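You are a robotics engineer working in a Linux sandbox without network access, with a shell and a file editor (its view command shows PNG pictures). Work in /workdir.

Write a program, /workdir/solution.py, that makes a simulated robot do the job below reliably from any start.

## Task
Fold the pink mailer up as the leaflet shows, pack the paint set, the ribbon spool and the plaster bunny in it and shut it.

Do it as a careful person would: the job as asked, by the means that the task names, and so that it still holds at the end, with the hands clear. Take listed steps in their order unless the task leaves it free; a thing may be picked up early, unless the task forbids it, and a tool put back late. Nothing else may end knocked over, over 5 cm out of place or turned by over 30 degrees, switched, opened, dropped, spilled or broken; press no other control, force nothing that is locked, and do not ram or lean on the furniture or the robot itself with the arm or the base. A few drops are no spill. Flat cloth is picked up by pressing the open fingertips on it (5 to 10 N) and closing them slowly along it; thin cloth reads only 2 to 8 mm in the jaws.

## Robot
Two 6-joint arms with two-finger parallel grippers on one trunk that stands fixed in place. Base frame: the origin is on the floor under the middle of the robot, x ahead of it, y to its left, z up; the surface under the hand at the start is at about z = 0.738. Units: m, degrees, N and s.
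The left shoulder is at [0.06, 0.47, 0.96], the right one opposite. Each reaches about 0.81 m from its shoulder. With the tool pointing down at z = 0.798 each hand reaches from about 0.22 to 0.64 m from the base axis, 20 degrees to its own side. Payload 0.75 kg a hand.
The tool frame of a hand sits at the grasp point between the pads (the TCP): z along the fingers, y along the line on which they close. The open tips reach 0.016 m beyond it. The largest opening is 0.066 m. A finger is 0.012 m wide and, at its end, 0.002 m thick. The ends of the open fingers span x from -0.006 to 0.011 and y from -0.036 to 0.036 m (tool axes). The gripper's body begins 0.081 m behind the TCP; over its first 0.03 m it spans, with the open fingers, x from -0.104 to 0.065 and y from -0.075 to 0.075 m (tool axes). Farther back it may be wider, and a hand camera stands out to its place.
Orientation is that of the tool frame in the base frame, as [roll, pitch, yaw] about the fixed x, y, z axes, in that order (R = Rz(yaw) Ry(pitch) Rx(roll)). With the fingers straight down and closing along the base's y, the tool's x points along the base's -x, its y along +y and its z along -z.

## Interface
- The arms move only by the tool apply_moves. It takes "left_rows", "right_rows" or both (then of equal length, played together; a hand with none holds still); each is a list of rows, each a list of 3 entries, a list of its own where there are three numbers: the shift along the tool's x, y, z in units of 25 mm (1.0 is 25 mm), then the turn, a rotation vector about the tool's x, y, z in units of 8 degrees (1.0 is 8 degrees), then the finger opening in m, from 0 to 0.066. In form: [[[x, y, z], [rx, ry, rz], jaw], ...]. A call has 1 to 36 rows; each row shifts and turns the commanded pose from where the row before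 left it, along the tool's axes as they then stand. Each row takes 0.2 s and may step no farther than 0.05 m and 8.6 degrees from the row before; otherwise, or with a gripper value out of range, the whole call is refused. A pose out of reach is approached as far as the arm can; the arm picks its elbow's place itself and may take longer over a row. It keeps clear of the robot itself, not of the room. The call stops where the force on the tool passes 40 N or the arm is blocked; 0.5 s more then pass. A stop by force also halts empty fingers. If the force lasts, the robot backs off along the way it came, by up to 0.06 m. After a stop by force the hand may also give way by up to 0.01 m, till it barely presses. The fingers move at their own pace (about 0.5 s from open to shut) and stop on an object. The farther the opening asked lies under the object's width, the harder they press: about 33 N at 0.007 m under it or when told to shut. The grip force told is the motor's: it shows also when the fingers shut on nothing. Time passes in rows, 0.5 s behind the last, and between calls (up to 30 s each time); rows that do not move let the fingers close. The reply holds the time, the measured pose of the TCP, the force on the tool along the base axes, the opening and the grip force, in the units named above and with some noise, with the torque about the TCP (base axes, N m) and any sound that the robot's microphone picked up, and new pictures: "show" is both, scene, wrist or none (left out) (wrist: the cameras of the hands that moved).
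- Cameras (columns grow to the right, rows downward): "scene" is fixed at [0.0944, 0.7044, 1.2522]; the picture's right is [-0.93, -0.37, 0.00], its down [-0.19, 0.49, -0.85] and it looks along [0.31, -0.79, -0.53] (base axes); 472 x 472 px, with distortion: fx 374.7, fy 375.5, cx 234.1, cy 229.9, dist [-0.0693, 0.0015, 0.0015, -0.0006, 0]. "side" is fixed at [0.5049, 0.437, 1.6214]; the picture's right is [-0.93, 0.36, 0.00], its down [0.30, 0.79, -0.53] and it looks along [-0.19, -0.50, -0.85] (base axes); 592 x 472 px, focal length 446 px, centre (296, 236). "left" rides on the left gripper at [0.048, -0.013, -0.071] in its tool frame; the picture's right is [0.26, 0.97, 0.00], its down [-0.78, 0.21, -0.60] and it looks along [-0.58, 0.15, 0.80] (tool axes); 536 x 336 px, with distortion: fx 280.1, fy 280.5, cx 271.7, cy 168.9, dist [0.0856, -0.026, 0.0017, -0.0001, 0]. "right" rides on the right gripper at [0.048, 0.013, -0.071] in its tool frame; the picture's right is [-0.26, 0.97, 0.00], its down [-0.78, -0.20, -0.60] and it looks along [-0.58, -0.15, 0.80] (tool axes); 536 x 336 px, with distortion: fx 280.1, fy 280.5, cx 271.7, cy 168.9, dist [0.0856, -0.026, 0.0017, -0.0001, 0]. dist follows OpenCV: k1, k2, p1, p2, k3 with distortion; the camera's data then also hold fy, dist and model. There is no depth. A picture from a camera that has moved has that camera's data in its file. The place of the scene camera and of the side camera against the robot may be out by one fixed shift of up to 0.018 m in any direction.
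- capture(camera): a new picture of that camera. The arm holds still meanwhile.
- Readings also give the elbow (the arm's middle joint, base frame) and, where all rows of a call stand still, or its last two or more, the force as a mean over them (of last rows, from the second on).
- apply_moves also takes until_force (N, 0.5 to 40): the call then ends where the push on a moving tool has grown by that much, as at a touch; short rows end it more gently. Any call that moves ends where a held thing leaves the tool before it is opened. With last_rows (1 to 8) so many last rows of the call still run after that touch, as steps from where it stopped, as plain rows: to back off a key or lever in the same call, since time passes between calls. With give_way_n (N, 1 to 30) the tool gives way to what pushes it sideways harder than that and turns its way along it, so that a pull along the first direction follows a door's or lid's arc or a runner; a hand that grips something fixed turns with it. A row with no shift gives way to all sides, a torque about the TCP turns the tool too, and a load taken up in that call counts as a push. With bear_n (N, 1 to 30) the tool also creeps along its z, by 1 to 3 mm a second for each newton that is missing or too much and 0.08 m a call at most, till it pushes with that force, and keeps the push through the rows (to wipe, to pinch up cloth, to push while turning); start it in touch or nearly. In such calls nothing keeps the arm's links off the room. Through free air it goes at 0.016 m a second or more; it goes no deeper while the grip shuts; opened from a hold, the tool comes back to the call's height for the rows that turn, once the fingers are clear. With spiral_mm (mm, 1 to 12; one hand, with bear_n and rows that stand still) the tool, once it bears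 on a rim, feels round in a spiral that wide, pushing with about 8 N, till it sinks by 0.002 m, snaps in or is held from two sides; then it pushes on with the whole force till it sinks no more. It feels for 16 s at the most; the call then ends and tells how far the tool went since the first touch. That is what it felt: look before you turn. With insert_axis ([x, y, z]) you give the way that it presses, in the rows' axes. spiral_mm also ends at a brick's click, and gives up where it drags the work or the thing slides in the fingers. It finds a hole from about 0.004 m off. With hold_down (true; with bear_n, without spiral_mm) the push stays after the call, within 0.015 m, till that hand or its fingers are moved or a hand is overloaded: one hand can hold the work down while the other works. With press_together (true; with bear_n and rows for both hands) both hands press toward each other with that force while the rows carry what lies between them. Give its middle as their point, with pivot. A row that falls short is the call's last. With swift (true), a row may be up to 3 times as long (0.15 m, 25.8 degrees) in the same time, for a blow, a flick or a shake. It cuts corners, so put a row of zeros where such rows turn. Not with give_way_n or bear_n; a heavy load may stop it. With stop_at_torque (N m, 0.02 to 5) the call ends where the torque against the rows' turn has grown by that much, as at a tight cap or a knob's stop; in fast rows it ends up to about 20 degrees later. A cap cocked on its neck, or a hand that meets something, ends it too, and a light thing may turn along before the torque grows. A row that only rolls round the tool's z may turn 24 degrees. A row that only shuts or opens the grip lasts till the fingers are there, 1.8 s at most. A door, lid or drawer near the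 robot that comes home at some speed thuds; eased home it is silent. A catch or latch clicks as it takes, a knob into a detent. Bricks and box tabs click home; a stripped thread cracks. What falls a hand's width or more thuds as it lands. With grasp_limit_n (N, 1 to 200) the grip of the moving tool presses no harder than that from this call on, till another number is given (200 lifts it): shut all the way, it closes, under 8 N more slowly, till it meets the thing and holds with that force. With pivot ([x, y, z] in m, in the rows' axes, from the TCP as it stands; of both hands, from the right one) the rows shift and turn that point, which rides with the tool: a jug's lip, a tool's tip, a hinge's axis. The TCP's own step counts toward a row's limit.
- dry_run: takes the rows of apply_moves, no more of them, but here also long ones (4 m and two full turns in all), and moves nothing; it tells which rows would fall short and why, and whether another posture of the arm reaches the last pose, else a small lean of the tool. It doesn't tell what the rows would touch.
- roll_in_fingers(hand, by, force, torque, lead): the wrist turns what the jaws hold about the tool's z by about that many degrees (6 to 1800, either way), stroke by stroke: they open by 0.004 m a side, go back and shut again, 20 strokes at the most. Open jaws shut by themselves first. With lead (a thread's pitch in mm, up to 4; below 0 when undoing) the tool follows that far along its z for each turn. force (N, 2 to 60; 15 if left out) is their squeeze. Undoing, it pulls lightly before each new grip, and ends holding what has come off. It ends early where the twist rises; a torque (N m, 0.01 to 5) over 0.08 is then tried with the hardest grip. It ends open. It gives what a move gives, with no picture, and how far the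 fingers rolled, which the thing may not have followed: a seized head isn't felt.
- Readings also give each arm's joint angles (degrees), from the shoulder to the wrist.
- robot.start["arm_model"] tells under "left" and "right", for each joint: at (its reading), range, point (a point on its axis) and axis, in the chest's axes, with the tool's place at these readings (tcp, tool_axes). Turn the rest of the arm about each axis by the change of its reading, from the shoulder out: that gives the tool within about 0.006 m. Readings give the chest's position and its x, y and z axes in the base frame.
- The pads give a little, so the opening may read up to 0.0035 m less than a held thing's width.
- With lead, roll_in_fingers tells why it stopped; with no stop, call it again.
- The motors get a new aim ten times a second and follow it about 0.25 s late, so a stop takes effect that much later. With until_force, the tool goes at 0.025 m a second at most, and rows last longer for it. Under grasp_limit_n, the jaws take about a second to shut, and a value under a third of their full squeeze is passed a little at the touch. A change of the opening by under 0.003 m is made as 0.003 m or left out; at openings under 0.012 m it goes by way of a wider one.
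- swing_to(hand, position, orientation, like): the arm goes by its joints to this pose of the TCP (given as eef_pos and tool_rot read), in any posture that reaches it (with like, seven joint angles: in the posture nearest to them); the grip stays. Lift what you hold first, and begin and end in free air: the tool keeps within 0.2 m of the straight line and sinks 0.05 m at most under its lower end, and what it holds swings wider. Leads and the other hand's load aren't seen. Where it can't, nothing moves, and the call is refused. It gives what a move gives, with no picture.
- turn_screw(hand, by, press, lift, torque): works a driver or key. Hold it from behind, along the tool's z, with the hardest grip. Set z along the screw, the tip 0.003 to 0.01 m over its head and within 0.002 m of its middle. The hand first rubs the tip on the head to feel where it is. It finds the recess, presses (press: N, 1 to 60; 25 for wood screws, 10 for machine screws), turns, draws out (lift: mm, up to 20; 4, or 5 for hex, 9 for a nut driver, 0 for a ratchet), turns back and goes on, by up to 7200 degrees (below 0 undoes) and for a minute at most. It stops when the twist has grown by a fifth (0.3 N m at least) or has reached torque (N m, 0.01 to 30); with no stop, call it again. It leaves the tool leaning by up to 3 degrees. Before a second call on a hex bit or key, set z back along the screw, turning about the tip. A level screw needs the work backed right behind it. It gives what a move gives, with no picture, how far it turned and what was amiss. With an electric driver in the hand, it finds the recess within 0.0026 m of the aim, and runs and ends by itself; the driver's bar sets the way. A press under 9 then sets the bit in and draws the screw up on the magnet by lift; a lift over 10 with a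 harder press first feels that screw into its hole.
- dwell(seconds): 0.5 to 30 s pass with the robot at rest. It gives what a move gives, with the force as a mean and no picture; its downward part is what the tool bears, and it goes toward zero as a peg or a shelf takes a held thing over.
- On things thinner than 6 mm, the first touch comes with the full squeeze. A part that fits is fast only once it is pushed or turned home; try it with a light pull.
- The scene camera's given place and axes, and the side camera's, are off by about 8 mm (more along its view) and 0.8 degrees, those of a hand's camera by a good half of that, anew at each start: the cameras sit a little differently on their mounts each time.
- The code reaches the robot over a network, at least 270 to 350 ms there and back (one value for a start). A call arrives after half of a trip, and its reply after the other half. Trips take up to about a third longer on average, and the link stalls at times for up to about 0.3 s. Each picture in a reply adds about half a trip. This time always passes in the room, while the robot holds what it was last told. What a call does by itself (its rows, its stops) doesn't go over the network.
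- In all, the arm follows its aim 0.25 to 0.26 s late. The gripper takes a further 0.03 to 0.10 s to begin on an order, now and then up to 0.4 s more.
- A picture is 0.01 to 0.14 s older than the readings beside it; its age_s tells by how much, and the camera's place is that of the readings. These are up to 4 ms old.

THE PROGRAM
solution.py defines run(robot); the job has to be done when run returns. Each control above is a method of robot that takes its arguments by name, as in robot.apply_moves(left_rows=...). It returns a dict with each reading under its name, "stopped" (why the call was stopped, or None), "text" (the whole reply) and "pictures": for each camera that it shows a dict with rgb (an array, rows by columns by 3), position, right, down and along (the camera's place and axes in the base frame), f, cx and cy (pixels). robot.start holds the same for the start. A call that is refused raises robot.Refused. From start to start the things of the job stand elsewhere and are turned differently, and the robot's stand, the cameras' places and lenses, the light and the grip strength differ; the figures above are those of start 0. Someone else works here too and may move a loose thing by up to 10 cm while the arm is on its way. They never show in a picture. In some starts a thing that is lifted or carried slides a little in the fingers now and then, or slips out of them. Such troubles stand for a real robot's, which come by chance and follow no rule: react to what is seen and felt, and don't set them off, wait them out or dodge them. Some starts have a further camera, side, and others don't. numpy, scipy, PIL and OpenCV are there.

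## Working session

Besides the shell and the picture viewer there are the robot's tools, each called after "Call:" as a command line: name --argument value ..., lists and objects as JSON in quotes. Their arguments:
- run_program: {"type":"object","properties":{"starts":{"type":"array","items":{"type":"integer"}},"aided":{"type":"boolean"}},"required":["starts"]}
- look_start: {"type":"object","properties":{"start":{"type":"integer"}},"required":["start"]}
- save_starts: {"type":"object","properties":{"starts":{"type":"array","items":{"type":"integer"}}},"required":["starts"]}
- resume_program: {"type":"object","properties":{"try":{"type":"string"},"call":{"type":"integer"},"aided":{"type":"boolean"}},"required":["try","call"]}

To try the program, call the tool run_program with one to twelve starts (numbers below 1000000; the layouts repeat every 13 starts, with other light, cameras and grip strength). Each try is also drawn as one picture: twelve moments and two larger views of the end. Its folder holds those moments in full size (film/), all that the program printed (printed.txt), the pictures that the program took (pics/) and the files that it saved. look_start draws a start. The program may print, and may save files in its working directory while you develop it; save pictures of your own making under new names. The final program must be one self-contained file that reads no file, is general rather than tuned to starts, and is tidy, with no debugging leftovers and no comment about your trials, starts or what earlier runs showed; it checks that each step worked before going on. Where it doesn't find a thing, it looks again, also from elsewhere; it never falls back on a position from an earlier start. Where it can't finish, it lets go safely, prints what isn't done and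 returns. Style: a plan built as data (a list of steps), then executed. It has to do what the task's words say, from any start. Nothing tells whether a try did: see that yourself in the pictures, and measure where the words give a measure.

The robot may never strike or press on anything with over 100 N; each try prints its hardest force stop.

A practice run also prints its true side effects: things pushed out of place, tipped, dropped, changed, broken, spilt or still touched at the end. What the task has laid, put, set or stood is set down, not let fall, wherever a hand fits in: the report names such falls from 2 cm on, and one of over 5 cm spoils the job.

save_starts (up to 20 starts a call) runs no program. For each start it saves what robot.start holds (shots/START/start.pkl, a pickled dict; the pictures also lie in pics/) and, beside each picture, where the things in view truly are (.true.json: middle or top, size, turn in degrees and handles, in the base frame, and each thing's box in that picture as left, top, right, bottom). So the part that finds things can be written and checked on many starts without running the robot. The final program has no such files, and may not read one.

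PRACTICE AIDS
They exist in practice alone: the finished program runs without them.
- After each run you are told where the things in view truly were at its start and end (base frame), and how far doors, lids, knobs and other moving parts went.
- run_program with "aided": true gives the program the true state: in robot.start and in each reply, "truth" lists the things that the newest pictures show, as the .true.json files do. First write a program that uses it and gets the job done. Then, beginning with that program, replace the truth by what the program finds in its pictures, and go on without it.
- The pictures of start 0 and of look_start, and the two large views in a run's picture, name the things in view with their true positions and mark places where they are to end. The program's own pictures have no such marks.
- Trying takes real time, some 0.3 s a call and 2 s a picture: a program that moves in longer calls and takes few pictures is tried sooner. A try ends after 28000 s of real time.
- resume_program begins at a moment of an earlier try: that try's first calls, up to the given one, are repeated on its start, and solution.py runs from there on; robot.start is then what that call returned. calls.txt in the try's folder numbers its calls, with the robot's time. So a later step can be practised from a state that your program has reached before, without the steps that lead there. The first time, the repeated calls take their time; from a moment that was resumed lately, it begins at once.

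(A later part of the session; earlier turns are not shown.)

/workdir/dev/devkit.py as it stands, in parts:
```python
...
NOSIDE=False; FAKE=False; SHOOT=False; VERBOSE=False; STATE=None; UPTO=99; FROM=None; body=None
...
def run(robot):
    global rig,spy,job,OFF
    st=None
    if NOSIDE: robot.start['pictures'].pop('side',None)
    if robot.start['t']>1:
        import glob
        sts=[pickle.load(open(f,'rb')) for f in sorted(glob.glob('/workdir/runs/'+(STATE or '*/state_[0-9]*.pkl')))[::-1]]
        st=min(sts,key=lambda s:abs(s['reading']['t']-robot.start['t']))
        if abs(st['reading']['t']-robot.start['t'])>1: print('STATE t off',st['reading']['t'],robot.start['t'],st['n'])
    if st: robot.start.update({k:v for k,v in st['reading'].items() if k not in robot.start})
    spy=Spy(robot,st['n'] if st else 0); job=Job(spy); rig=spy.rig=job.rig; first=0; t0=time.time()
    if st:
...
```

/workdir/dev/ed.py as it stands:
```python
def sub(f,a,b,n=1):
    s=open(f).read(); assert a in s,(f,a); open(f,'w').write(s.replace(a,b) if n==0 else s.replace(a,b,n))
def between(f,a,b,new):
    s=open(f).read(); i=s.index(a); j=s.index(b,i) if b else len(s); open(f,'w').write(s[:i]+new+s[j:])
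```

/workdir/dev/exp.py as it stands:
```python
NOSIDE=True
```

```bash
cd /workdir && cat src/60_bench.py src/70_folding.py
```

```text
# ---------------------------------------------------------------- working on the mailer

PARK = hand_pose((370, 280, 975), -90, 8, 90)
GLANCES = (hand_pose((250, 230, 990), -55, 4, 125), hand_pose((520, 270, 975), -125, 8, 55))
HOOK_LEAN, HOOK_JAW, HOOK_FORCE = 7, 54, 6
HOLDING_FORCE, TABLE_FRICTION = 20, 0.3


def toward(heading, rise=0):
    return np.array([cos(heading) * cos(rise), sin(heading) * cos(rise), sin(rise)])


def pad_pose(place, heading, lean, twist, gap):
    """A hand whose rear finger, seen along the heading, ends at this place."""
    tip = hand_pose(place, heading, lean, twist)
    return tip @ pose((0, np.sign(tip[:3, 1] @ toward(heading)) * gap / 2, 0))


def grasp(panel, place, bearing, camera, folds):
    """A hand that pinches a panel at that place of the flat blank, reaching in from that bearing,
    with its camera to the left (1) or the right (-1) of the bearing."""
    across, along = toward(bearing + 90 * camera), -toward(bearing)
    flat = pose((*place, CARD / 2), np.column_stack([across, np.cross(along, across), along]))
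    return panel_frames(folds)[panel] @ flat


def lowest(tip, gap):
    return carry(tip, list(product((-5, 5), (-gap / 2 - 1.5, gap / 2 + 1.5), [0])))[:, 2].min()


class Hand:
    """One hand, moved in the mailer's frame. The right hand sees that frame mirrored, so that
    v is positive on each hand's own side and one stroke serves for both."""

    def __init__(self, job, name):
        self.job, self.rig, self.name = job, job.rig, name
        self.flip = np.array([1, SIDE[name], 1])

    @property
    def other(self):
        return self.job.hands[OTHER[self.name]]

    @property
    def tip(self):
        return mirrored(self.name, inverse(self.job.frame) @ self.rig.tip(self.name))

    @property
    def aim(self):
        return mirrored(self.name, inverse(self.job.frame) @ self.rig.aim(self.name))

    @property
    def gap(self):
        return self.rig.gap(self.name)

    def in_room(self, aim):
        aim = aim if isinstance(aim, Aim) else Aim(aim)
        frame = self.job.frame
        return Aim(frame @ mirrored(self.name, aim.pose), aim.jaw, frame[:3, :3] @ (self.flip * aim.push))

    def follow(self, *aims, speed=60, rest=0, **options):
        """Goes through the aims; if the other hand holds the card down, it bears against the pushes."""
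        paths = {self.name: [self.in_room(aim) for aim in aims]}
        holder = self.other.name
        held = self.rig.arms[holder].push
        if held[2] < -10 and (any(aim.push[:2].any() for aim in paths[self.name]) or held[:2].any()):
            paths[holder] = [Aim(self.rig.aim(holder), push=np.r_[-0.6 * aim.push[:2], held[2]])
                             for aim in paths[self.name]]
        self.rig.move(paths, speed, rest, **options)

    def travel(self, goal, jaw=OPEN):
        self.rig.travel(self.name, self.in_room(goal).pose, jaw, self.job.obstacles())

    def approach(self, goal, jaw=OPEN):
        """Travels to a pose by the mailer, and follows the mailer if it is moved meanwhile."""
        for _ in range(3):
            self.travel(goal, jaw)
            if self.job.locate() < 5:
                return
        raise Trouble("the mailer does not stay where it is")

    def settle(self):
        self.rig.settle(self.name)

    def park(self):
        rig, place = self.rig, mirrored(self.name, PARK)
        if max(distance(rig.aim(self.name), place)) > 1:
            rig.travel(self.name, place, OPEN, self.job.obstacles())
        if not rig.arms[self.name].exact:
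            rig.anchor(self.name)

    def glances(self):
        """Pictures from behind and from ahead of the parking place."""
        pictures = []
        for place in GLANCES:
            self.rig.travel(self.name, mirrored(self.name, place), OPEN, self.job.obstacles())
            pictures.append(self.rig.look(self.name))
        self.park()
        return pictures

    def grip(self, jaw):
        self.follow(Aim(self.aim, jaw), rest=2)

    def pinch(self, what):
        self.grip(0)
        if not 1.0 < self.gap < 12:
            raise Trouble(f"the fingers missed {what}")

    def let_go(self, jaw=30, back=50):
        self.follow(self.tip)
        self.grip(jaw)
        self.follow(backed(self.aim, back), speed=100)

    def loosen(self):
        """Stops pushing and opens the fingers, wherever the hand is."""
        rig, tip = self.rig, self.rig.tip(self.name)
        rig.arms[self.name].load = None
        with suppress(Trouble, rig.robot.Refused):
            rig.move({self.name: [Aim(tip), Aim(tip, min(OPEN, self.gap + 14))]}, rest=2, grasp_limit_n=FULL_GRIP)

    def draw_back(self):
        """Leaves the work by the first of a few short ways that the arm can go."""
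        rig, tip = self.rig, self.rig.tip(self.name)
        if tip[2, 3] - self.job.table < 225:
            for away in (backed(shifted(tip, 5 * Z), 50), shifted(tip, 50 * Z), backed(tip, 20)):
                with suppress(Trouble, rig.robot.Refused):
                    return rig.move({self.name: [Aim(away)]}, 60)

    def hold_down(self, place, *stances):
        """Presses the card onto the table with the open fingertips, in the first stance that suits the arm."""
        def suits(tip):
            aim = self.in_room(Aim(tip, OPEN, -HOLDING_FORCE * Z))
            return min(7, self.rig.leeway(self.name, aim.pose), self.rig.room({self.name: aim}) - 5)

        tip = max((hand_pose((*place, 0), *stance) for stance in stances), key=suits)
        tip = shifted(tip, (CARD - lowest(tip, OPEN)) * Z)
        self.approach(shifted(tip, 18 * Z))
        self.follow(shifted(tip, 6 * Z), speed=40)
        self.settle()
        self.follow(tip, Aim(tip, push=-HOLDING_FORCE * Z), speed=20)
        if self.job.locate() > 15:
            raise Trouble("the mailer has moved from under the hand")

    def let_up(self):
        self.follow(self.tip, shifted(self.tip, 15 * Z), speed=100)

    def crease(self, direction):
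        """Presses on that way until the fingertips are at their aim, and gives the crease time to set."""
        push = self.job.frame[:3, :3].T @ self.rig.arms[self.name].push * self.flip
        for _ in range(4):
            short = (self.aim - self.tip)[:3, 3] @ direction
            push = push + np.clip(0.6 * short, 0, 3) * direction
            self.follow(Aim(self.aim, push=push), rest=6)
        if (self.aim - self.tip)[:3, 3] @ direction > 8:
            raise Trouble("the wall does not fold far enough")

    def slide_to(self, place):
        """Slides the mailer to that place (x, y, yaw) by what the fingers pinch."""
        job, goal = self.job, level_pose(*place[:2], self.job.table, place[2])
        down = -self.rig.arms[self.name].push[2]
        job.locate()
        for _ in range(3):
            if job.stands_at(place, 6):
                return
            held = self.tip
            aim = shifted(held, (self.aim - held)[2, 3] * Z)
            way = unit(((goal - job.frame) @ mirrored(self.name, held))[:3, 3])
            push = down * (TABLE_FRICTION * way - Z)
            start, end = (frame @ mirrored(self.name, aim) for frame in (job.frame, goal))
            self.rig.move({self.name: [Aim(start, push=push), Aim(end, push=push), Aim(end, push=-down * Z)]}, 80)
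            reached = self.rig.tip(self.name) @ inverse(mirrored(self.name, held))
            job.frame = level_pose(*reached[:2, 3], job.table, yaw_of(reached))
            job.locate()
        if not job.stands_at(place, 14):
            raise Trouble("the mailer does not slide into place")


@dataclass
class FlatPanel:
    """A panel that lies flat on a hand's side of the mailer, to be stood up by its outer edge."""
    hand: Hand
    u: float
    crease: float
    length: float

    def pad(self, angle, beyond=0.0, above=0.0, gap=HOOK_JAW, lean=HOOK_LEAN):
        """The hand with its outer fingertip at the edge of the panel when that is raised so far."""
        place = (self.u, self.crease + beyond, above) + self.length * toward(90, angle)
        return pad_pose(place, -90, lean, 180, gap)

    def hook(self):
        """Bears against the edge with one fingertip and lifts it by friction, so that it stays ajar."""
        def lifting(angles):
            return [Aim(self.pad(angle), push=-HOOK_FORCE * toward(90, max(angle - 8, 0.75 * angle)))
                    for angle in angles]

        hand = self.hand
        hand.travel(self.pad(0, 3.5, 25, OPEN))
        hand.follow(self.pad(0, 3.5, 7, OPEN), speed=50)
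        hand.settle()
        for _ in range(6):
            height = lowest(hand.tip, OPEN)
            if height < 0.5:
                break
            hand.follow(shifted(hand.aim, -max(0.7, 0.8 * height) * Z), speed=20)
        hand.follow(Aim(hand.aim, HOOK_JAW), rest=1)
        hand.follow(Aim(shifted(hand.aim, 2.5 * Y), push=-HOOK_FORCE * Y - 2 * Z))
        hand.follow(*lifting((0, 4)), speed=3)
        hand.follow(*lifting((8, 14, 20)), speed=10)
        hand.follow(*lifting((30, 40, 50)), speed=25, rest=5)
        hand.follow(self.pad(50), self.pad(50, 25), self.pad(22, 9, 13), self.pad(22, 9, -16))

    def sweep_up(self, start, under, force):
        """Swings the panel upright with its edge on the outer finger's pad, and pinches it from above."""
        def upright(depth):
            return hand_pose((self.u, self.crease, self.length - depth), twist=180)

        self.hand.follow(*[Aim(self.pad(angle, 0, -under, lean=lean), push=-push * toward(90, angle / 2))
                           for angle, lean, push in np.linspace((start, HOOK_LEAN, force), (64, 0, 1), 5)],
                         Aim(upright(20), 14), upright(30), speed=40)
        self.hand.pinch("the raised panel")


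# ---------------------------------------------------------------- folding

BACK_WALL_PLACE, FRONT_WALL_PLACE, EAR_PLACE = (318, 102, 24), (404, 36, -8), (368, 38, 0)
SIDE_WALL_PLACES = {"left": (396, -35, 0), "right": (396, 40, 0)}
OVERFOLD = 148
END = {"front": -1, "back": 1}


def ear_grasp(end, wall, ear, reach=24, slant=45):
    return grasp(f"left {end} ear", (92 * END[end], 90 + reach), 90 - slant * END[end], 1,
                 {f"{end} wall": wall, f"left {end} ear": ear})


def lid_grasp(wall, slope, place=(220, 40), bearing=45):
    return grasp("lid", place, bearing, 1, {"back wall": wall, "lid": slope - wall})


def lid_slope(job):
    return job.folds["back wall"] + job.folds["lid"]


def take_ear(job, end):
    ear = FlatPanel(job.left, 90 * END[end], 90, 55)
    ear.hook()
    ear.sweep_up(22, 17, 1)
    job.expect({f"left {end} ear": 87})


def hold_floor_front(hand):
    hand.hold_down((-52, 33), (-67, 40, -67))


def lift_back_wall(job):
    """Lifts the back wall, and the lid with it, by its ear."""
    left, right = job.left, job.right
    if job.folds["back wall"] > 30:
        return
    right.hold_down((88, 70), (-80, 40, 100), (-50, 40, 60), (-50, 15, 150))
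    take_ear(job, "back")
    right.let_up()
    right.park()
    left.slide_to(BACK_WALL_PLACE)
    hold_floor_front(right)
    left.grip(14)
    left.follow(ear_grasp("back", 0, 90))
    left.pinch("the ear")
    job.expect({"back wall": 52, "left back ear": 0})
    left.follow(*[ear_grasp("back", wall, ear) for wall, ear in
                  ((20, 80), (40, 60), (60, 35), (80, 0), (95, -30), (105, -45))], rest=10)
    left.follow(*[ear_grasp("back", wall, ear) for wall, ear in ((85, -25), (70, -10))])
    left.grip(50)
    left.follow(backed(left.aim, 50))
    right.let_up()


def crease_back_wall(job):
    """Folds the back wall far over by the lid, so that it springs back to upright."""
    left, right = job.left, job.right
    bring(job, BACK_WALL_PLACE, 20)
    hold_floor_front(right)
    start = job.folds["back wall"], lid_slope(job)
    left.travel(lid_grasp(*start, (200, 165), 60))
    left.follow(lid_grasp(*start, (200, 120), 60), lid_grasp(*start, (220, 100)), lid_grasp(*start))
    left.pinch("the lid")
    job.expect({"back wall": 80, "lid": -54, "left back ear": -12, "right back ear": -24})
    for wall, slope, force in ((70, 52, 4), (90, 50, 5), (120, 50, 6), (OVERFOLD, 52, 9)):
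        left.follow(Aim(lid_grasp(wall, slope), push=force * toward(0, wall + 90)), speed=40)
    left.crease(toward(0, OVERFOLD + 90))
    left.follow(*[lid_grasp(wall, slope) for wall, slope in ((130, 44), (110, 37), (88, 32))])
    left.grip(40)
    left.follow(lid_grasp(82, 27, (220, 115)), lid_grasp(82, 27, (192, 115), 95), lid_grasp(82, 27, (188, 160), 95))
    right.let_up()


def raise_front_wall(job):
    """Folds the front wall far over by its ear, so that it springs back to upright."""
    left, right = job.left, job.right
    bring(job, FRONT_WALL_PLACE)
    flat = job.folds["front wall"] < 30
    start = (0, 90) if flat else (job.folds["front wall"], job.folds["left front ear"])
    if flat:
        right.hold_down((-88, 60), (-90, 30, 90))
        take_ear(job, "front")
        right.let_up()
    right.hold_down((30, 40), (0, 0, 0))
    if flat:
        left.grip(14)
    else:
        left.travel(backed(ear_grasp("front", *start), 50), 40)
    left.follow(ear_grasp("front", *start))
    left.pinch("the ear")
    job.expect({"front wall": 88, "left front ear": -12, "right front ear": -15})
    for wall, ear in ((20, 80), (40, 60), (60, 35), (80, 5), (100, -25), (125, -45), (OVERFOLD, -50)):
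        if wall > start[0]:
            left.follow(Aim(ear_grasp("front", wall, ear), push=6 * (wall > 130) * toward(180, wall + 90)))
    left.crease(toward(180, OVERFOLD + 90))
    left.follow(*[ear_grasp("front", wall, ear) for wall, ear in ((130, -40), (110, -30), (90, -25))])
    left.grip(40)
    left.follow(backed(left.aim, 50))
    left.park()
    right.let_up()


def hold_front_wall(hand, place, force=8, v=42):
    """Pinches the front wall, slides the mailer to that place and presses it down there."""
    tip = grasp("front wall", (-103, v), 150, 1, {"front wall": 88})
    hand.approach(backed(tip, 45), 30)
    hand.follow(tip)
    hand.pinch("the front wall")
    hand.follow(Aim(tip, push=-4 * Z))
    hand.slide_to(place)
    hand.follow(Aim(hand.aim, push=-force * Z))


def bring(job, place, tolerance=8):
    """Slides the mailer to that place, by its front wall or, until that stands, by a wing of the lid."""
    if job.stands_at(place, tolerance):
        return
    if job.folds["front wall"] > 70:
        hand = job.right if job.frame[1, 3] + place[1] < 140 else job.left
        hold_front_wall(hand, place, 4)
    else:
        hand, tip = job.left, lid_grasp(job.folds["back wall"], lid_slope(job), (192, 115), 95)
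        hand.approach(backed(tip, 45), 44)
        hand.follow(tip)
        hand.pinch("the lid's wing")
        hand.follow(shifted(tip, 4 * Z))
        hand.slide_to(place)
    hand.let_go(36, 45)
    hand.park()
    job.locate()


def ear_top_grasp(end, wall, ear, slant=80):
    return grasp(f"left {end} ear", (103 * END[end], 120), 90 - slant * END[end], 1,
                 {f"{end} wall": wall, f"left {end} ear": ear})


def fold_ear(job, side, end):
    """Swings an ear in from above and folds it far over, so that it stays along the floor's edge."""
    hand, name = job.hands[side], f"{side} {end} ear"
    hold_front_wall(hand.other, EAR_PLACE, v=51)
    wall, ear = job.folds[f"{end} wall"], max(job.folds[name], -15)
    hand.travel(backed(ear_top_grasp(end, wall, ear, 32), 45), 38)
    hand.follow(ear_top_grasp(end, wall, ear, 32), Aim(ear_top_grasp(end, wall, 15, 38), 24),
                ear_top_grasp(end, wall, 45, 60), Aim(ear_top_grasp(end, 86, 65), 14))
    hand.pinch("the ear")
    hand.follow(*[ear_top_grasp(end, 88, ear) for ear in np.linspace(75, 153, 6)], rest=20)
    hand.follow(*[ear_top_grasp(end, 88, ear) for ear in (135, 115, 95)])
    job.expect({name: 87})
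    hand.let_go()
    hand.park()
    hand.other.let_go()


def side_folds(outer, roll):
    return {"left outer wall": outer, "left wall top": roll / 2, "left inner wall": roll / 2}


def straddle(outer, inner):
    """The hand whose two fingertips are at these places (v, w) across the side wall."""
    span = np.subtract(inner, outer)
    lean = np.degrees(np.arctan2(span[1], -span[0]))
    return Aim(hand_pose((30, *(outer + span / 2)), -90, lean, 180), min(OPEN, np.linalg.norm(span)))


def raise_side_wall(job, side):
    """Tips the mailer to get a finger under the side wall's edge, and breaks the wall's creases in."""
    hand = job.hands[side]

    def inner_grasp(outer, roll):
        return grasp("left inner wall", (0, 206), 90, 1, side_folds(outer, roll))

    if job.folds[f"{side} outer wall"] > 18:
        return
    hold_front_wall(hand.other, SIDE_WALL_PLACES[side])
    wall, held = FlatPanel(hand, 0, 165, 72.2), hand.other.aim
    hand.travel(wall.pad(0, 8, 25, OPEN))
    hand.follow(wall.pad(0, 8, 4, OPEN))
    hand.settle()
    hand.other.follow(turn_about((59, 0, 0), 12 * Y) @ held)
    hand.follow(Aim(wall.pad(0, -3, 4), HOOK_JAW), Aim(wall.pad(0, -3, 4), push=-2 * Y), speed=20)
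    hand.other.follow(held, Aim(held, push=-8 * Z))
    job.expect({f"{side} outer wall": 33, f"{side} wall top": 8, f"{side} inner wall": 38})
    wall.sweep_up(12, 11, 5)
    hand.follow(inner_grasp(0, 90), inner_grasp(2, 110), rest=10)
    hand.follow(*[inner_grasp(*angles) for angles in ((25, 82), (45, 58), (68, 34))], rest=10)
    hand.follow(inner_grasp(50, 42), inner_grasp(36, 48))
    hand.let_go()
    hand.other.let_go()


def roll_side_wall(job, side):
    """Stands the outer wall up with one finger while the other rolls the inner wall over the ears."""
    hand, heard = job.hands[side], job.rig.clicks
    hold_front_wall(hand.other, SIDE_WALL_PLACES[side])
    start = straddle((215, 44), (183, 76))
    hand.travel(start.pose, start.jaw)
    job.expect({f"{side} outer wall": 89, f"{side} wall top": 60, f"{side} inner wall": 120})
    hand.follow(straddle((167, 44), (135, 76)), straddle((136, 54), (104, 86)), straddle((113, 54), (81, 86)))
    hand.follow(*[straddle((96, min(54, w)), (v, w)) for v, w in ((60, 80), (56, 65), (58, 52), (66, 42), (76, 38), (83, 38))],
                speed=20)
    squeeze_wall(hand)
    hand.other.let_go()
    lock_tabs(hand, heard)
    job.expect({f"{side} outer wall": 90, "back wall": 88})
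    job.expect({f"{side} {part}": 90 for part in ("wall top", "inner wall", "front ear", "back ear")}, SURE)


def squeeze_wall(hand):
    """Squeezes the rolled wall, for as long as it yields, until its three layers lie flat on each other."""
    pinch, gaps = hand_pose((30, 89.5, hand.tip[2, 3]), twist=180), []
    while len(gaps) < 12 or gaps[-1] < gaps[-12] - 0.5:
        hand.follow(Aim(pinch, 0, -6 * Z), rest=15, grasp_limit_n=FULL_GRIP)
        gaps.append(hand.gap)
        if hand.gap < 4:
            raise Trouble("the wall has slipped out of the fingers")
        if hand.gap < 9.3:
            return
    raise Trouble("the wall does not close up")


def lock_tabs(hand, heard):
    """Eases the grip on the wall while the back of a finger of the other hand presses on its top,
    until its tabs click home."""
    rig, other = hand.rig, hand.other
    top = hand_pose((-27, -13.5 - hand.tip[1, 3], 80), -29, 64, 80)
    other.travel(shifted(top, (-6, 0, 14)), 12)
    other.follow(shifted(top, 8 * Z))
    other.settle()
    for force in (25, 27, 29, 30):
        other.follow(top, Aim(top, push=force * (0.06 * Y - Z)), speed=20, rest=5)
        for limit in (10, 6, 4, 3, 2, 1):
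            if rig.clicks == heard:
                hand.follow(Aim(hand.aim, 0, -6 * Z), rest=10, grasp_limit_n=limit)
        if rig.clicks > heard:
            break
        other.follow(top)
        squeeze_wall(hand)
    hand.follow(Aim(hand.tip, 20), rest=15, grasp_limit_n=FULL_GRIP)
    other.follow(other.tip, shifted(other.tip, (-4, 0, 8)), backed(shifted(other.tip, 8 * Z), 40))
    other.park()
    hand.let_go(36, 55)
    if rig.clicks == heard:
        raise Trouble("the wall's tabs have not clicked home")
```

```bash
cd /workdir && cat src/72_lid.py src/55_survey.py src/30_mailer.py src/41_clearance.py
```

```text
# ---------------------------------------------------------------- the lid

LID_PLACE, SHUTTING_PLACE = (356, 15, 0), (370, 58, 12)


def lid_folds(slope, flap=0):
    return {"back wall": 89, "lid": slope - 89, "tuck flap": flap}


def flap_grasp(slope, flap):
    return grasp("tuck flap", (281, 60), 80, -1, lid_folds(slope, flap))


def fold_flap(job):
    """Pinches the tuck flap from the side and folds it far over."""
    hold_front_wall(job.right, LID_PLACE, 16)
    hand, slope, flap = job.left, lid_slope(job), job.folds["tuck flap"]
    hand.travel(backed(flap_grasp(slope, flap), 40), 50)
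    hand.follow(flap_grasp(slope, flap))
    hand.pinch("the tuck flap")
    job.expect({"tuck flap": 78, "lid": job.folds["lid"]})
    hand.follow(*[flap_grasp(slope, flap) for flap in np.linspace(flap, 135, 10)], rest=20)
    hand.follow(*[flap_grasp(slope, flap) for flap in (120, 100, 82)])
    hand.let_go(back=40)
    job.right.let_go()


def fork(slope, wing, radius, slack, force=0, tilt=20):
    """The hand with its upper fingertip against the outside of the wing and its lower finger under the lid."""
    jaw = max(12, radius * sin(wing - tilt) + slack)
    place = (196, 81.5, CARD / 2) + radius * toward(90, wing)
    return Aim(panel_frames(lid_folds(slope))["lid"] @ pad_pose(place, -90, 90 - tilt, 180, -jaw), jaw, -force * Y)


def fold_wing(job, side):
    """Pinches a wing to fold it up, then squeezes it far over, so that it stays square to the lid."""
    hand, name = job.hands[side], f"{side} lid wing"

    def wing_grasp(wing):
        return grasp("left lid wing", (196, 122), 79, 1, {**lid_folds(slope), "left lid wing": wing})

    bring(job, LID_PLACE, 14)
    hand.other.hold_down((27, 0), (0, 28, 0))
    slope, wing = lid_slope(job), job.folds[name] + 15
    hand.travel(backed(wing_grasp(wing), 40), 56)
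    hand.follow(wing_grasp(wing))
    hand.pinch("the lid's wing")
    job.expect({name: 55})
    hand.follow(*map(wing_grasp, np.linspace(wing, 100, 5)), rest=10)
    hand.follow(*map(wing_grasp, (80, 55)))
    hand.let_go(back=35)
    start = fork(slope, 25, 85, 12)
    hand.travel(start.pose, start.jaw)
    hand.follow(*[fork(slope, wing, 44, 12, force) for wing, force in ((40, 0), (60, 1.5), (85, 2.4), (110, 2.2), (130, 1.8))],
                speed=40)
    hand.follow(fork(slope, 149, 44, 2, 1.2), speed=30, rest=20)
    job.expect({name: 86, "lid": job.folds["lid"]})
    hand.follow(fork(slope, 125, 44, 12), fork(slope, 95, 44, 12), fork(slope, 50, 60, 25))
    hand.other.let_up()


def corner_straddle(slope, flap, on_lid=32, on_flap=32, slant=45, v=25):
    """The hand with one fingertip on the lid and the other on the tuck flap, so far from their crease."""
    frames = panel_frames(lid_folds(slope, flap))
    rear = carry(frames["lid"], (242.4 - on_lid, v, 0))
    front = carry(frames["tuck flap"], (242.4 + on_flap, v, 0))
    across = unit(rear - front)
    along = cos(slant) * np.cross(Y, across) - sin(slant) * Y
    return Aim(pose((rear + front) / 2, np.column_stack([np.cross(across, along), across, along])),
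               min(OPEN, np.linalg.norm(front - rear)))


def raise_lid(job):
    """Swings the lid past upright by a wing."""
    def wing_grasp(slope):
        return grasp("left lid wing", (192, 116), 50, 1, {**lid_folds(slope), "left lid wing": 88})

    bring(job, SHUTTING_PLACE, 14)
    hand, start = job.left, lid_slope(job)
    hand.approach(backed(wing_grasp(start), 45), 30)
    hand.follow(wing_grasp(start))
    hand.pinch("the lid's wing")
    job.expect({"lid": 8})
    hand.follow(*[Aim(wing_grasp(slope), push=-2.5 * Z) for slope in np.linspace(start, 118, 7)], rest=15)
    hand.follow(wing_grasp(106))
    hand.let_go(back=40)


def lid_press(slope, jaw, lean=0, slant=25, force=2):
    """The hand with its rear fingertip on the lid."""
    place = carry(panel_frames(lid_folds(slope))["lid"], (210, 25, 0))
    axes = turn(-lean * Y) @ turn(-slant * X) @ hand_pose(place, twist=90)[:3, :3]
    return Aim(pose(place, axes) @ pose((0, -jaw / 2, 0)), jaw, -force * Z)


def tuck_flap(job):
    """Brings the lid down with its flap bent in past the front wall."""
    hand, ajar = job.left, lid_slope(job)
    start = corner_straddle(ajar, job.folds["tuck flap"], slant=40)
    hand.approach(backed(start.pose, 45), OPEN)
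    hand.follow(start.pose)
    job.expect({"lid": 30, "tuck flap": 80})
    for slope, flap, slant, force in ((ajar, 85, 40, 2), (110, 105, 38, 4), (120, 117, 36, 3), (130, 123, 34, 2),
                                      (140, 123, 32, 2), (150, 122, 30, 2), (160, 116, 30, 2)):
        hand.follow(replace(corner_straddle(max(ajar, slope), flap, slant=slant), push=-force * Z), speed=30)
    hand.follow(lid_press(160, 38, 15, 30), lid_press(160, 60), speed=30)


def shut_lid(job):
    """Tucks the flap in, unless it is in already, and presses the lid home."""
    hand = job.left
    if lid_slope(job) < 108:
        bring(job, SHUTTING_PLACE, 14)
    if lid_slope(job) < 150:
        tuck_flap(job)
    else:
        hand.approach(shifted(lid_press(160, 60).pose, 30 * Z), 60)
    job.expect({"lid": 91, "tuck flap": 88})
    hand.follow(*[lid_press(slope, 60) for slope in (165, 170, 175, 180)], speed=20)
    hand.follow(lid_press(180, 60, force=10), rest=8)
    hand.follow(hand.tip)
    hand.follow(shifted(hand.tip, 10 * Z), speed=20)
    hand.follow(shifted(hand.tip, 60 * Z))


# ---------------------------------------------------------------- calibrating

HOME = hand_pose((330, 300, 980), twist=120)
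VIEWS = (((0, 200, 230), -90, 0, 90), ((70, 110, 150), 0, 10, 130), ((0, 130, 130), -130, 25, 60),
         ((10, 60, 130), -60, 15, 180), ((100, 160, 140), -150, 20, 20), ((-10, 170, 120), -10, 25, 150),
         ((40, 190, 150), 150, 12, 80))


def calibrate(rig):
    """Looks at the flat blank from many sides to learn where it, the cameras and the fingers truly are."""
    rig.calibration = calibration = Calibration()
    rig.move({hand: [Aim(mirrored(hand, HOME), OPEN)] for hand in HANDS}, speed=200)
    for hand in HANDS:
        rig.anchor(hand)
    fixed = [name for name in ("scene", "side") if name in rig.robot.start["pictures"]]
    pictures = [rig.look(name) for name in fixed]
    finds = [search_blank(picture, TABLE_ROUGHLY) for picture in pictures]
    blank = max(finds, key=lambda find: find[0])[1]
    calibration.values["blank"] = np.r_[blank[:3, 3], yaw_of(blank)]
    calibration.matches += filter(None, [match_blank(picture, find[1], (7, 5, 3, 2)) for picture, find in zip(pictures, finds)])
    for hand in HANDS:
        pictures, matched = [], 0
        for view in VIEWS:
            tip = shifted(mirrored(hand, hand_pose(*view)), (320, blank[1, 3] / 2, TABLE_ROUGHLY))
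            if rig.leeway(hand, tip) < 0:
                continue
            rig.move({hand: [Aim(tip)]}, speed=150, rest=1)
            rig.settle(hand, tries=0)
            pictures.append(rig.look(hand))
            match = match_blank(pictures[-1], calibration.blank if matched else search_blank(pictures[-1], TABLE_ROUGHLY)[1])
            if match:
                matched += 1
                calibration.matches.append(match)
                calibration.solve()
                calibration.matches += filter(None, [match_blank(rig.look(name), calibration.blank, (10, 7, 5, 3, 2))
                                                     for name in fixed if calibration.points_seen(name) < 250])
        rig.move({hand: [Aim(mirrored(hand, HOME))]}, speed=200)
        if matched < 5:
            raise Trouble(f"the {hand} camera does not find the flat mailer")
        calibration.fingers[hand] = FingerMatch(pictures)
        calibration.values[hand] = calibration.fingers[hand].six
        calibration.solve()
    rig.fixed_cameras = [name for name in fixed if calibration.points_seen(name) > 150]
    if not (rig.fixed_cameras and calibration.credible()):
        raise Trouble("the pictures of the flat mailer do not agree")

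# ---------------------------------------------------------------- the mailer

CARD = 3.0


@dataclass
class Panel:
    """A panel's outline in the flat blank and the crease that joins it to its parent."""
    parent: str
    crease: tuple
    axis: tuple
    corners: np.ndarray


def make_panels():
    def panel(parent, crease, axis, corners, flip=(1, 1)):
        flat = np.array(corners, float) * flip
        if flip[0] * flip[1] < 0:
            flat = flat[::-1]
        return Panel(parent, np.array([*crease, CARD / 2]), axis, np.c_[flat, np.full(len(flat), CARD / 2)])

    ear = [(62, 90), (125.5, 90), (124, 120), (110, 145), (66, 145), (62, 141)]
    wing = [(130.7, 81.5), (234.8, 81.5), (214, 142.3), (178.5, 142.3), (165, 134.2), (150.2, 122),
            (140.2, 110), (133.7, 97)]
    panels = {
        "floor": panel(None, (0, 0), Z, [(-59, -93.3), (59, -93.3), (59, 93.3), (-59, 93.3)]),
        "front wall": panel("floor", (-59, 0), Y, [(-127.5, -90), (-59, -90), (-59, 90), (-127.5, 90)]),
        "back wall": panel("floor", (59, 0), -Y, [(59, -90), (128, -90), (128, 90), (59, 90)]),
        "lid": panel("back wall", (128, 0), -Y, [(128, -81.5), (242.4, -81.5), (242.4, 81.5), (128, 81.5)]),
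        "tuck flap": panel("lid", (242.4, 0), -Y, [(242.4, -78.2), (288, -77.5), (299, -71.7), (304.5, -60),
                                                  (304.5, 60), (299, 71.7), (288, 77.5), (242.4, 78.2)])}
    for hand, side in SIDE.items():
        axis, flip = side * X, (1, side)
        panels[hand + " front ear"] = panel("front wall", (0, side * 90), axis, ear, (-1, side))
        panels[hand + " back ear"] = panel("back wall", (0, side * 90), axis, ear, flip)
        panels[hand + " lid wing"] = panel("lid", (0, side * 81.5), axis, wing, flip)
        panels[hand + " outer wall"] = panel("floor", (0, side * 93.3), axis,
                                             [(-60.3, 93.3), (60.3, 93.3), (60.3, 162.3), (-60.3, 162.3)], flip)
        panels[hand + " wall top"] = panel(hand + " outer wall", (0, side * 162.3), axis,
                                           [(-55.5, 162.3), (55.5, 162.3), (55.3, 169), (-55.3, 169)], flip)
        panels[hand + " inner wall"] = panel(hand + " wall top", (0, side * 169), axis,
                                             [(-55.3, 169), (55.3, 169), (53, 237.2), (-53, 237.2)], flip)
    return panels


PANELS = make_panels()


def panel_frames(folds):
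    """For each panel, what takes it from the flat blank to its place at these fold angles."""
    frames = {}
    for name, panel in PANELS.items():
        frames[name] = frames.get(panel.parent, np.eye(4)) @ turn_about(panel.crease, folds.get(name, 0) * panel.axis)
    return frames



@lru_cache(None)
def panel_points(name):
    """Points along a panel's edges and over its face, in the flat blank."""
    corners = PANELS[name].corners
    rim = np.vstack([np.linspace(a, b, int(np.linalg.norm(b - a) / 7) + 1, endpoint=False)
                     for a, b in zip(corners, np.roll(corners, -1, 0))])
    middle = corners.mean(0)
    return np.vstack([rim] + [middle + share * (rim[::skip] - middle) for share, skip in ((0.7, 2), (0.4, 4), (0.1, 12))])


def card_points(folds):
    """Points all over the mailer at these fold angles."""
    return np.vstack([carry(frame, panel_points(name)) for name, frame in panel_frames(folds).items()])

# ---------------------------------------------------------------- keeping the hands clear

PLATFORM_FRONT, PLATFORM_END, PLATFORM_TOP = 163.0, 610.0, 826.0
FINGER_SECTIONS = ((0, (-5, 5), 1.5), (-30, (-15, 11.5), 13.6), (-55, (-24, 22), 23), (-70, (-30, 30), 24),
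                   (-97, (-30, 30), 25))
BODY_BLOCKS = (((-30, 30), (-75, 75), (-127, -97)), ((-110, -30), (-22, 22), (-162, -115)),
               ((30, 65), (-28, 28), (-127, -88)), ((-36, 36), (-32, 32), (-240, -127)))


class Solid:
    """A union of convex parts, with points all over its surface."""

    def __init__(self, parts):
        self.hulls = [ConvexHull(part) for part in parts]
        shares = np.array([(i, j, 12 - i - j) for i in range(13) for j in range(13 - i)]) / 12
        points = np.vstack([shares @ hull.points[face] for hull in self.hulls for face in hull.simplices])
        corners = np.vstack(parts)
        self.points = np.vstack([corners, points[np.unique(np.round(points / 12), axis=0, return_index=True)[1]]])

    def away(self, points):
        """How far points lie outside, or a little less."""
        return np.min([(points @ hull.equations[:, :3].T + hull.equations[:, 3]).max(-1) for hull in self.hulls], 0)


@lru_cache(None)
def hand_solid(gap):
    fingers = [[(x, side * (gap / 2 + y), z) for z, xs, thick in FINGER_SECTIONS for x in xs for y in (0, thick)]
               for side in (1, -1)]
    return Solid(fingers + [list(product(*block)) for block in BODY_BLOCKS])


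def hands_apart(tips, gaps):
    solids = {hand: hand_solid(round(gaps[hand])) for hand in HANDS}
    return min(solids[hand].away(carry(inverse(tips[hand]) @ tips[other], solids[other].points)).min()
               for hand, other in OTHER.items())


def off_platform(tip, gap):
    """How far a hand keeps from the robot's platform, and from the walls that may stand at its ends."""
    x, y, z = carry(tip, hand_solid(round(gap)).points).T
    return min(np.maximum(x - PLATFORM_FRONT, z - PLATFORM_TOP).min(), PLATFORM_END - np.abs(y).max())
```

```bash
cd /workdir && python3 - <<'E'
import sys; sys.path.insert(0,'dev')
from ed import *
sub('dev/devkit.py',"if NOSIDE: robot.start['pictures'].pop('side',None)","if NOSIDE is True or NOSIDE=='half' and round(robot.start['pictures']['scene']['f']*10)%2: robot.start['pictures'].pop('side',None); print('noside')")
E
echo "NOSIDE='half'" > dev/exp.py; ./mk; rm -rf tmp/src_070; cp -r src tmp/src_070
```

```text
(no output)
```

Call:
run_program --starts '[19,32,24,45,27,28,29,30,34,35,38,39]' --aided true

```text
start 19: the program ran to its end; ended at 2772 s after 1072 calls; force stops 1, the hardest at 40 N; side effects: none; picture: runs/070_start19/film.png
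truly, at the start (base frame, m): pink mailer middle [0.3, 0.119, 0.739], turned -64.0 degrees; paint set middle [0.623, -0.117, 0.753], turned -123.0 degrees; pink mailer inside top [0.304, 0.121, 0.74], turned -64.0 degrees; ribbon spool middle [0.567, -0.076, 0.752], turned -126.0 degrees; plaster bunny middle [0.688, -0.164, 0.772], turned -36.0 degrees; pink mailer back wall middle [0.384, 0.16, 0.739], turned to -0.0 degrees (shut 90.0, open 0.0); pink mailer lid middle [0.467, 0.2, 0.739], turned to -0.0 degrees (shut 90.0, open 0.0); pink mailer left back ear middle [0.332, 0.264, 0.739], turned to 0.0 degrees (shut 90.0, open 0.0); pink mailer left lid wing middle [0.42, 0.297, 0.739], turned to 0.0 degrees (shut 90.0, open 0.0); pink mailer right back ear middle [0.434, 0.055, 0.739], turned to 0.0 degrees (shut 90.0, open 0.0); pink mailer left outer wall middle [0.244, 0.234, 0.739], turned to -0.0 degrees (shut 90.0, open 0.0); pink mailer right lid wing middle [0.514, 0.103, 0.739], turned to 0.0 degrees (shut 90.0, open 0.0); pink mailer right outer wall middle [0.356, 0.004, 0.739], turned to -0.0 degrees (shut 90.0, open 0.0); pink mailer left wall top middle [0.227, 0.268, 0.739], turned to 0.0 degrees (shut 90.0, open 0.0); pink mailer tuck flap middle [0.546, 0.239, 0.739], turned to -0.0 degrees (shut 90.0, open 0.0); pink mailer front wall middle [0.216, 0.078, 0.739], turned to 0.0 degrees (shut 90.0, open 0.0)
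truly, at the end (base frame, m): pink mailer middle [0.338, 0.029, 0.739], turned -70.0 degrees; paint set middle [0.357, -0.003, 0.751], turned -160.0 degrees; pink mailer inside top [0.342, 0.031, 0.74], turned -70.0 degrees; ribbon spool middle [0.312, 0.075, 0.75], turned -76.0 degrees; plaster bunny middle [0.346, 0.044, 0.77], turned 13.0 degrees; pink mailer tuck flap middle [0.478, 0.081, 0.895], turned to 75.9 degrees (shut 90.0, open 0.0); pink mailer left lid wing middle [0.399, 0.141, 0.859], turned to 85.5 degrees (shut 90.0, open 0.0); pink mailer right lid wing middle [0.457, -0.015, 0.859], turned to 87.8 degrees (shut 90.0, open 0.0); pink mailer lid middle [0.44, 0.067, 0.837], turned to -59.9 degrees (shut 90.0, open 0.0); pink mailer left wall top middle [0.307, 0.114, 0.808], turned to 86.0 degrees (shut 90.0, open 0.0); pink mailer right wall top middle [0.369, -0.055, 0.808], turned to 86.4 degrees (shut 90.0, open 0.0); pink mailer back wall middle [0.393, 0.05, 0.774], turned to 90.1 degrees (shut 90.0, open 0.0); pink mailer front wall middle [0.283, 0.009, 0.773], turned to 89.7 degrees (shut 90.0, open 0.0); pink mailer left inner wall middle [0.308, 0.11, 0.775], turned to 93.4 degrees (shut 90.0, open 0.0); pink mailer left outer wall middle [0.306, 0.117, 0.774], turned to 89.6 degrees (shut 90.0, open 0.0); pink mailer left back ear middle [0.337, 0.125, 0.772], turned to 89.5 degrees (shut 90.0, open 0.0)
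truly, parts that move: pink mailer back wall turns from 90 (shut) to 0 (open) degrees: -0 at the start, -0.1 to 152.7 on the way, 90.1 at the end; pink mailer lid turns from 90 (shut) to 0 (open) degrees: -0 at the start, -98.2 to 0.1 on the way, -59.9 at the end; pink mailer left back ear turns from 90 (shut) to 0 (open) degrees: 0 at the start, -49.8 to 149.4 on the way, 89.5 at the end; pink mailer left lid wing turns from 90 (shut) to 0 (open) degrees: 0 at the start, -8.2 to 149 on the way, 85.5 at the end; pink mailer right back ear turns from 90 (shut) to 0 (open) degrees: 0 at the start, -49 to 141.6 on the way, 89.5 at the end; pink mailer left outer wall turns from 90 (shut) to 0 (open) degrees: -0 at the start, -4.9 to 90.5 on the way, 89.6 at the end; pink mailer right lid wing turns from 90 (shut) to 0 (open) degrees: 0 at the start, 0 to 152.6 on the way, 87.8 at the end; pink mailer right outer wall turns from 90 (shut) to 0 (open) degrees: -0 at the start, -1.7 to 90.4 on the way, 89.6 at the end

start 32: the program ran to its end; ended at 3236 s after 1145 calls; force stops 1, the hardest at 40 N; side effects: none; picture: runs/070_start32/film.png
truly, at the start (base frame, m): pink mailer middle [0.3, 0.119, 0.735], turned -64.0 degrees; paint set middle [0.623, -0.117, 0.75], turned -123.0 degrees; pink mailer inside top [0.304, 0.121, 0.737], turned -64.0 degrees; ribbon spool middle [0.567, -0.076, 0.749], turned -126.0 degrees; plaster bunny middle [0.688, -0.164, 0.768], turned -36.0 degrees; pink mailer back wall middle [0.384, 0.16, 0.735], turned to -0.0 degrees (shut 90.0, open 0.0); pink mailer right front ear middle [0.268, -0.026, 0.735], turned to -0.0 degrees (shut 90.0, open 0.0); pink mailer front wall middle [0.216, 0.078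, 0.735], turned to 0.0 degrees (shut 90.0, open 0.0); pink mailer left outer wall middle [0.244, 0.234, 0.735], turned to -0.0 degrees (shut 90.0, open 0.0); pink mailer right outer wall middle [0.356, 0.004, 0.735], turned to -0.0 degrees (shut 90.0, open 0.0); pink mailer left back ear middle [0.332, 0.264, 0.735], turned to 0.0 degrees (shut 90.0, open 0.0); pink mailer right back ear middle [0.434, 0.055, 0.735], turned to 0.0 degrees (shut 90.0, open 0.0); pink mailer right wall top middle [0.373, -0.03, 0.735], turned to 0.0 degrees (shut 90.0, open 0.0); pink mailer right inner wall middle [0.389, -0.064, 0.735], turned to 0.0 degrees (shut 90.0, open 0.0); pink mailer lid middle [0.467, 0.2, 0.735], turned to -0.0 degrees (shut 90.0, open 0.0); pink mailer left front ear middle [0.166, 0.183, 0.735], turned to -0.0 degrees (shut 90.0, open 0.0)
truly, at the end (base frame, m): pink mailer middle [0.34, 0.027, 0.735], turned -68.0 degrees; paint set middle [0.362, -0.015, 0.748], turned -159.0 degrees; pink mailer inside top [0.344, 0.028, 0.737], turned -68.0 degrees; ribbon spool middle [0.315, 0.075, 0.747], turned -75.0 degrees; plaster bunny middle [0.354, 0.036, 0.766], turned 14.0 degrees; pink mailer tuck flap middle [0.478, 0.082, 0.892], turned to 77.1 degrees (shut 90.0, open 0.0); pink mailer left lid wing middle [0.398, 0.141, 0.855], turned to 85.2 degrees (shut 90.0, open 0.0); pink mailer lid middle [0.441, 0.067, 0.833], turned to -59.8 degrees (shut 90.0, open 0.0); pink mailer right lid wing middle [0.46, -0.014, 0.855], turned to 88.9 degrees (shut 90.0, open 0.0); pink mailer left wall top middle [0.307, 0.111, 0.804], turned to 86.5 degrees (shut 90.0, open 0.0); pink mailer right wall top middle [0.374, -0.057, 0.804], turned to 88.4 degrees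 (shut 90.0, open 0.0); pink mailer back wall middle [0.395, 0.049, 0.77], turned to 90.1 degrees (shut 90.0, open 0.0); pink mailer front wall middle [0.285, 0.005, 0.769], turned to 89.4 degrees (shut 90.0, open 0.0); pink mailer left inner wall middle [0.308, 0.107, 0.771], turned to 92.8 degrees (shut 90.0, open 0.0); pink mailer left outer wall middle [0.305, 0.114, 0.77], turned to 89.6 degrees (shut 90.0, open 0.0); pink mailer left back ear middle [0.337, 0.123, 0.768], turned to 89.5 degrees (shut 90.0, open 0.0)
truly, parts that move: pink mailer back wall turns from 90 (shut) to 0 (open) degrees: -0 at the start, -0 to 153.2 on the way, 90.1 at the end; pink mailer right front ear turns from 90 (shut) to 0 (open) degrees: -0 at the start, -32 to 143.7 on the way, 89.5 at the end; pink mailer front wall turns from 90 (shut) to 0 (open) degrees: 0 at the start, 0 to 148.1 on the way, 89.4 at the end; pink mailer left outer wall turns from 90 (shut) to 0 (open) degrees: -0 at the start, -3.8 to 90.5 on the way, 89.6 at the end; pink mailer right outer wall turns from 90 (shut) to 0 (open) degrees: -0 at the start, -1.8 to 90.4 on the way, 89.6 at the end; pink mailer left back ear turns from 90 (shut) to 0 (open) degrees: 0 at the start, -51.1 to 149.7 on the way, 89.5 at the end; pink mailer right back ear turns from 90 (shut) to 0 (open) degrees: 0 at the start, -50.4 to 146.3 on the way, 89.5 at the end; pink mailer right wall top turns from 90 (shut) to 0 (open) degrees: 0 at the start, -0.3 to 89.4 on the way, 88.4 at the end

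start 24: the program ran to its end; ended at 1823 s after 909 calls; force stops 0; side effects: none; picture: runs/070_start24/film.png
truly, at the start (base frame, m): pink mailer middle [0.323, 0.019, 0.734], turned -57.0 degrees; paint set middle [0.435, -0.343, 0.749], turned 61.0 degrees; pink mailer inside top [0.326, 0.021, 0.736], turned -57.0 degrees; ribbon spool middle [0.494, -0.38, 0.748], turned 58.0 degrees; plaster bunny middle [0.368, -0.3, 0.767], turned 148.0 degrees; pink mailer front wall middle [0.245, -0.032, 0.734], turned to 0.0 degrees (shut 90.0, open 0.0); pink mailer left front ear middle [0.182, 0.066, 0.734], turned to -0.0 degrees (shut 90.0, open 0.0); pink mailer right front ear middle [0.31, -0.129, 0.734], turned to -0.0 degrees (shut 90.0, open 0.0); pink mailer left outer wall middle [0.253, 0.126, 0.734], turned to -0.0 degrees (shut 90.0, open 0.0); pink mailer back wall middle [0.401, 0.071, 0.734], turned to -0.0 degrees (shut 90.0, open 0.0); pink mailer right outer wall middle [0.393, -0.088, 0.734], turned to -0.0 degrees (shut 90.0, open 0.0); packing tray middle [0.431, -0.34, 0.739], turned 58.0 degrees; pink mailer left wall top middle [0.232, 0.158, 0.734], turned to 0.0 degrees (shut 90.0, open 0.0); pink mailer right wall top middle [0.414, -0.12, 0.734], turned to 0.0 degrees (shut 90.0, open 0.0); pink mailer left back ear middle [0.336, 0.167, 0.734], turned to 0.0 degrees (shut 90.0, open 0.0); pink mailer right back ear middle [0.464, -0.028, 0.734], turned to 0.0 degrees (shut 90.0, open 0.0)
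truly, at the end (base frame, m): pink mailer left wall top middle [0.367, 0.163, 0.803], turned to 89.7 degrees (shut 90.0, open 0.0); pink mailer left lid wing middle [0.369, 0.156, 0.775], turned to 89.2 degrees (shut 90.0, open 0.0); pink mailer left outer wall middle [0.366, 0.167, 0.769], turned to 89.6 degrees (shut 90.0, open 0.0); pink mailer left inner wall middle [0.367, 0.16, 0.769], turned to 89.7 degrees (shut 90.0, open 0.0); packing tray middle [0.431, -0.34, 0.739], turned 58.0 degrees; pink mailer lid middle [0.383, 0.075, 0.801], turned to 91.2 degrees (shut 90.0, open 0.0); pink mailer back wall middle [0.44, 0.085, 0.769], turned to 91.1 degrees (shut 90.0, open 0.0); pink mailer tuck flap middle [0.328, 0.064, 0.768], turned to 88.4 degrees (shut 90.0, open 0.0); pink mailer front wall middle [0.325, 0.064, 0.769], turned to 89.3 degrees (shut 90.0, open 0.0); pink mailer right wall top middle [0.399, -0.014, 0.804], turned to 86.6 degrees (shut 90.0, open 0.0); pink mailer right outer wall middle [0.4, -0.017, 0.769], turned to 89.6 degrees (shut 90.0, open 0.0); pink mailer right lid wing middle [0.399, -0.006, 0.775], turned to 89.2 degrees (shut 90.0, open 0.0); pink mailer right inner wall middle [0.399, -0.01, 0.77], turned to 92.8 degrees (shut 90.0, open 0.0)
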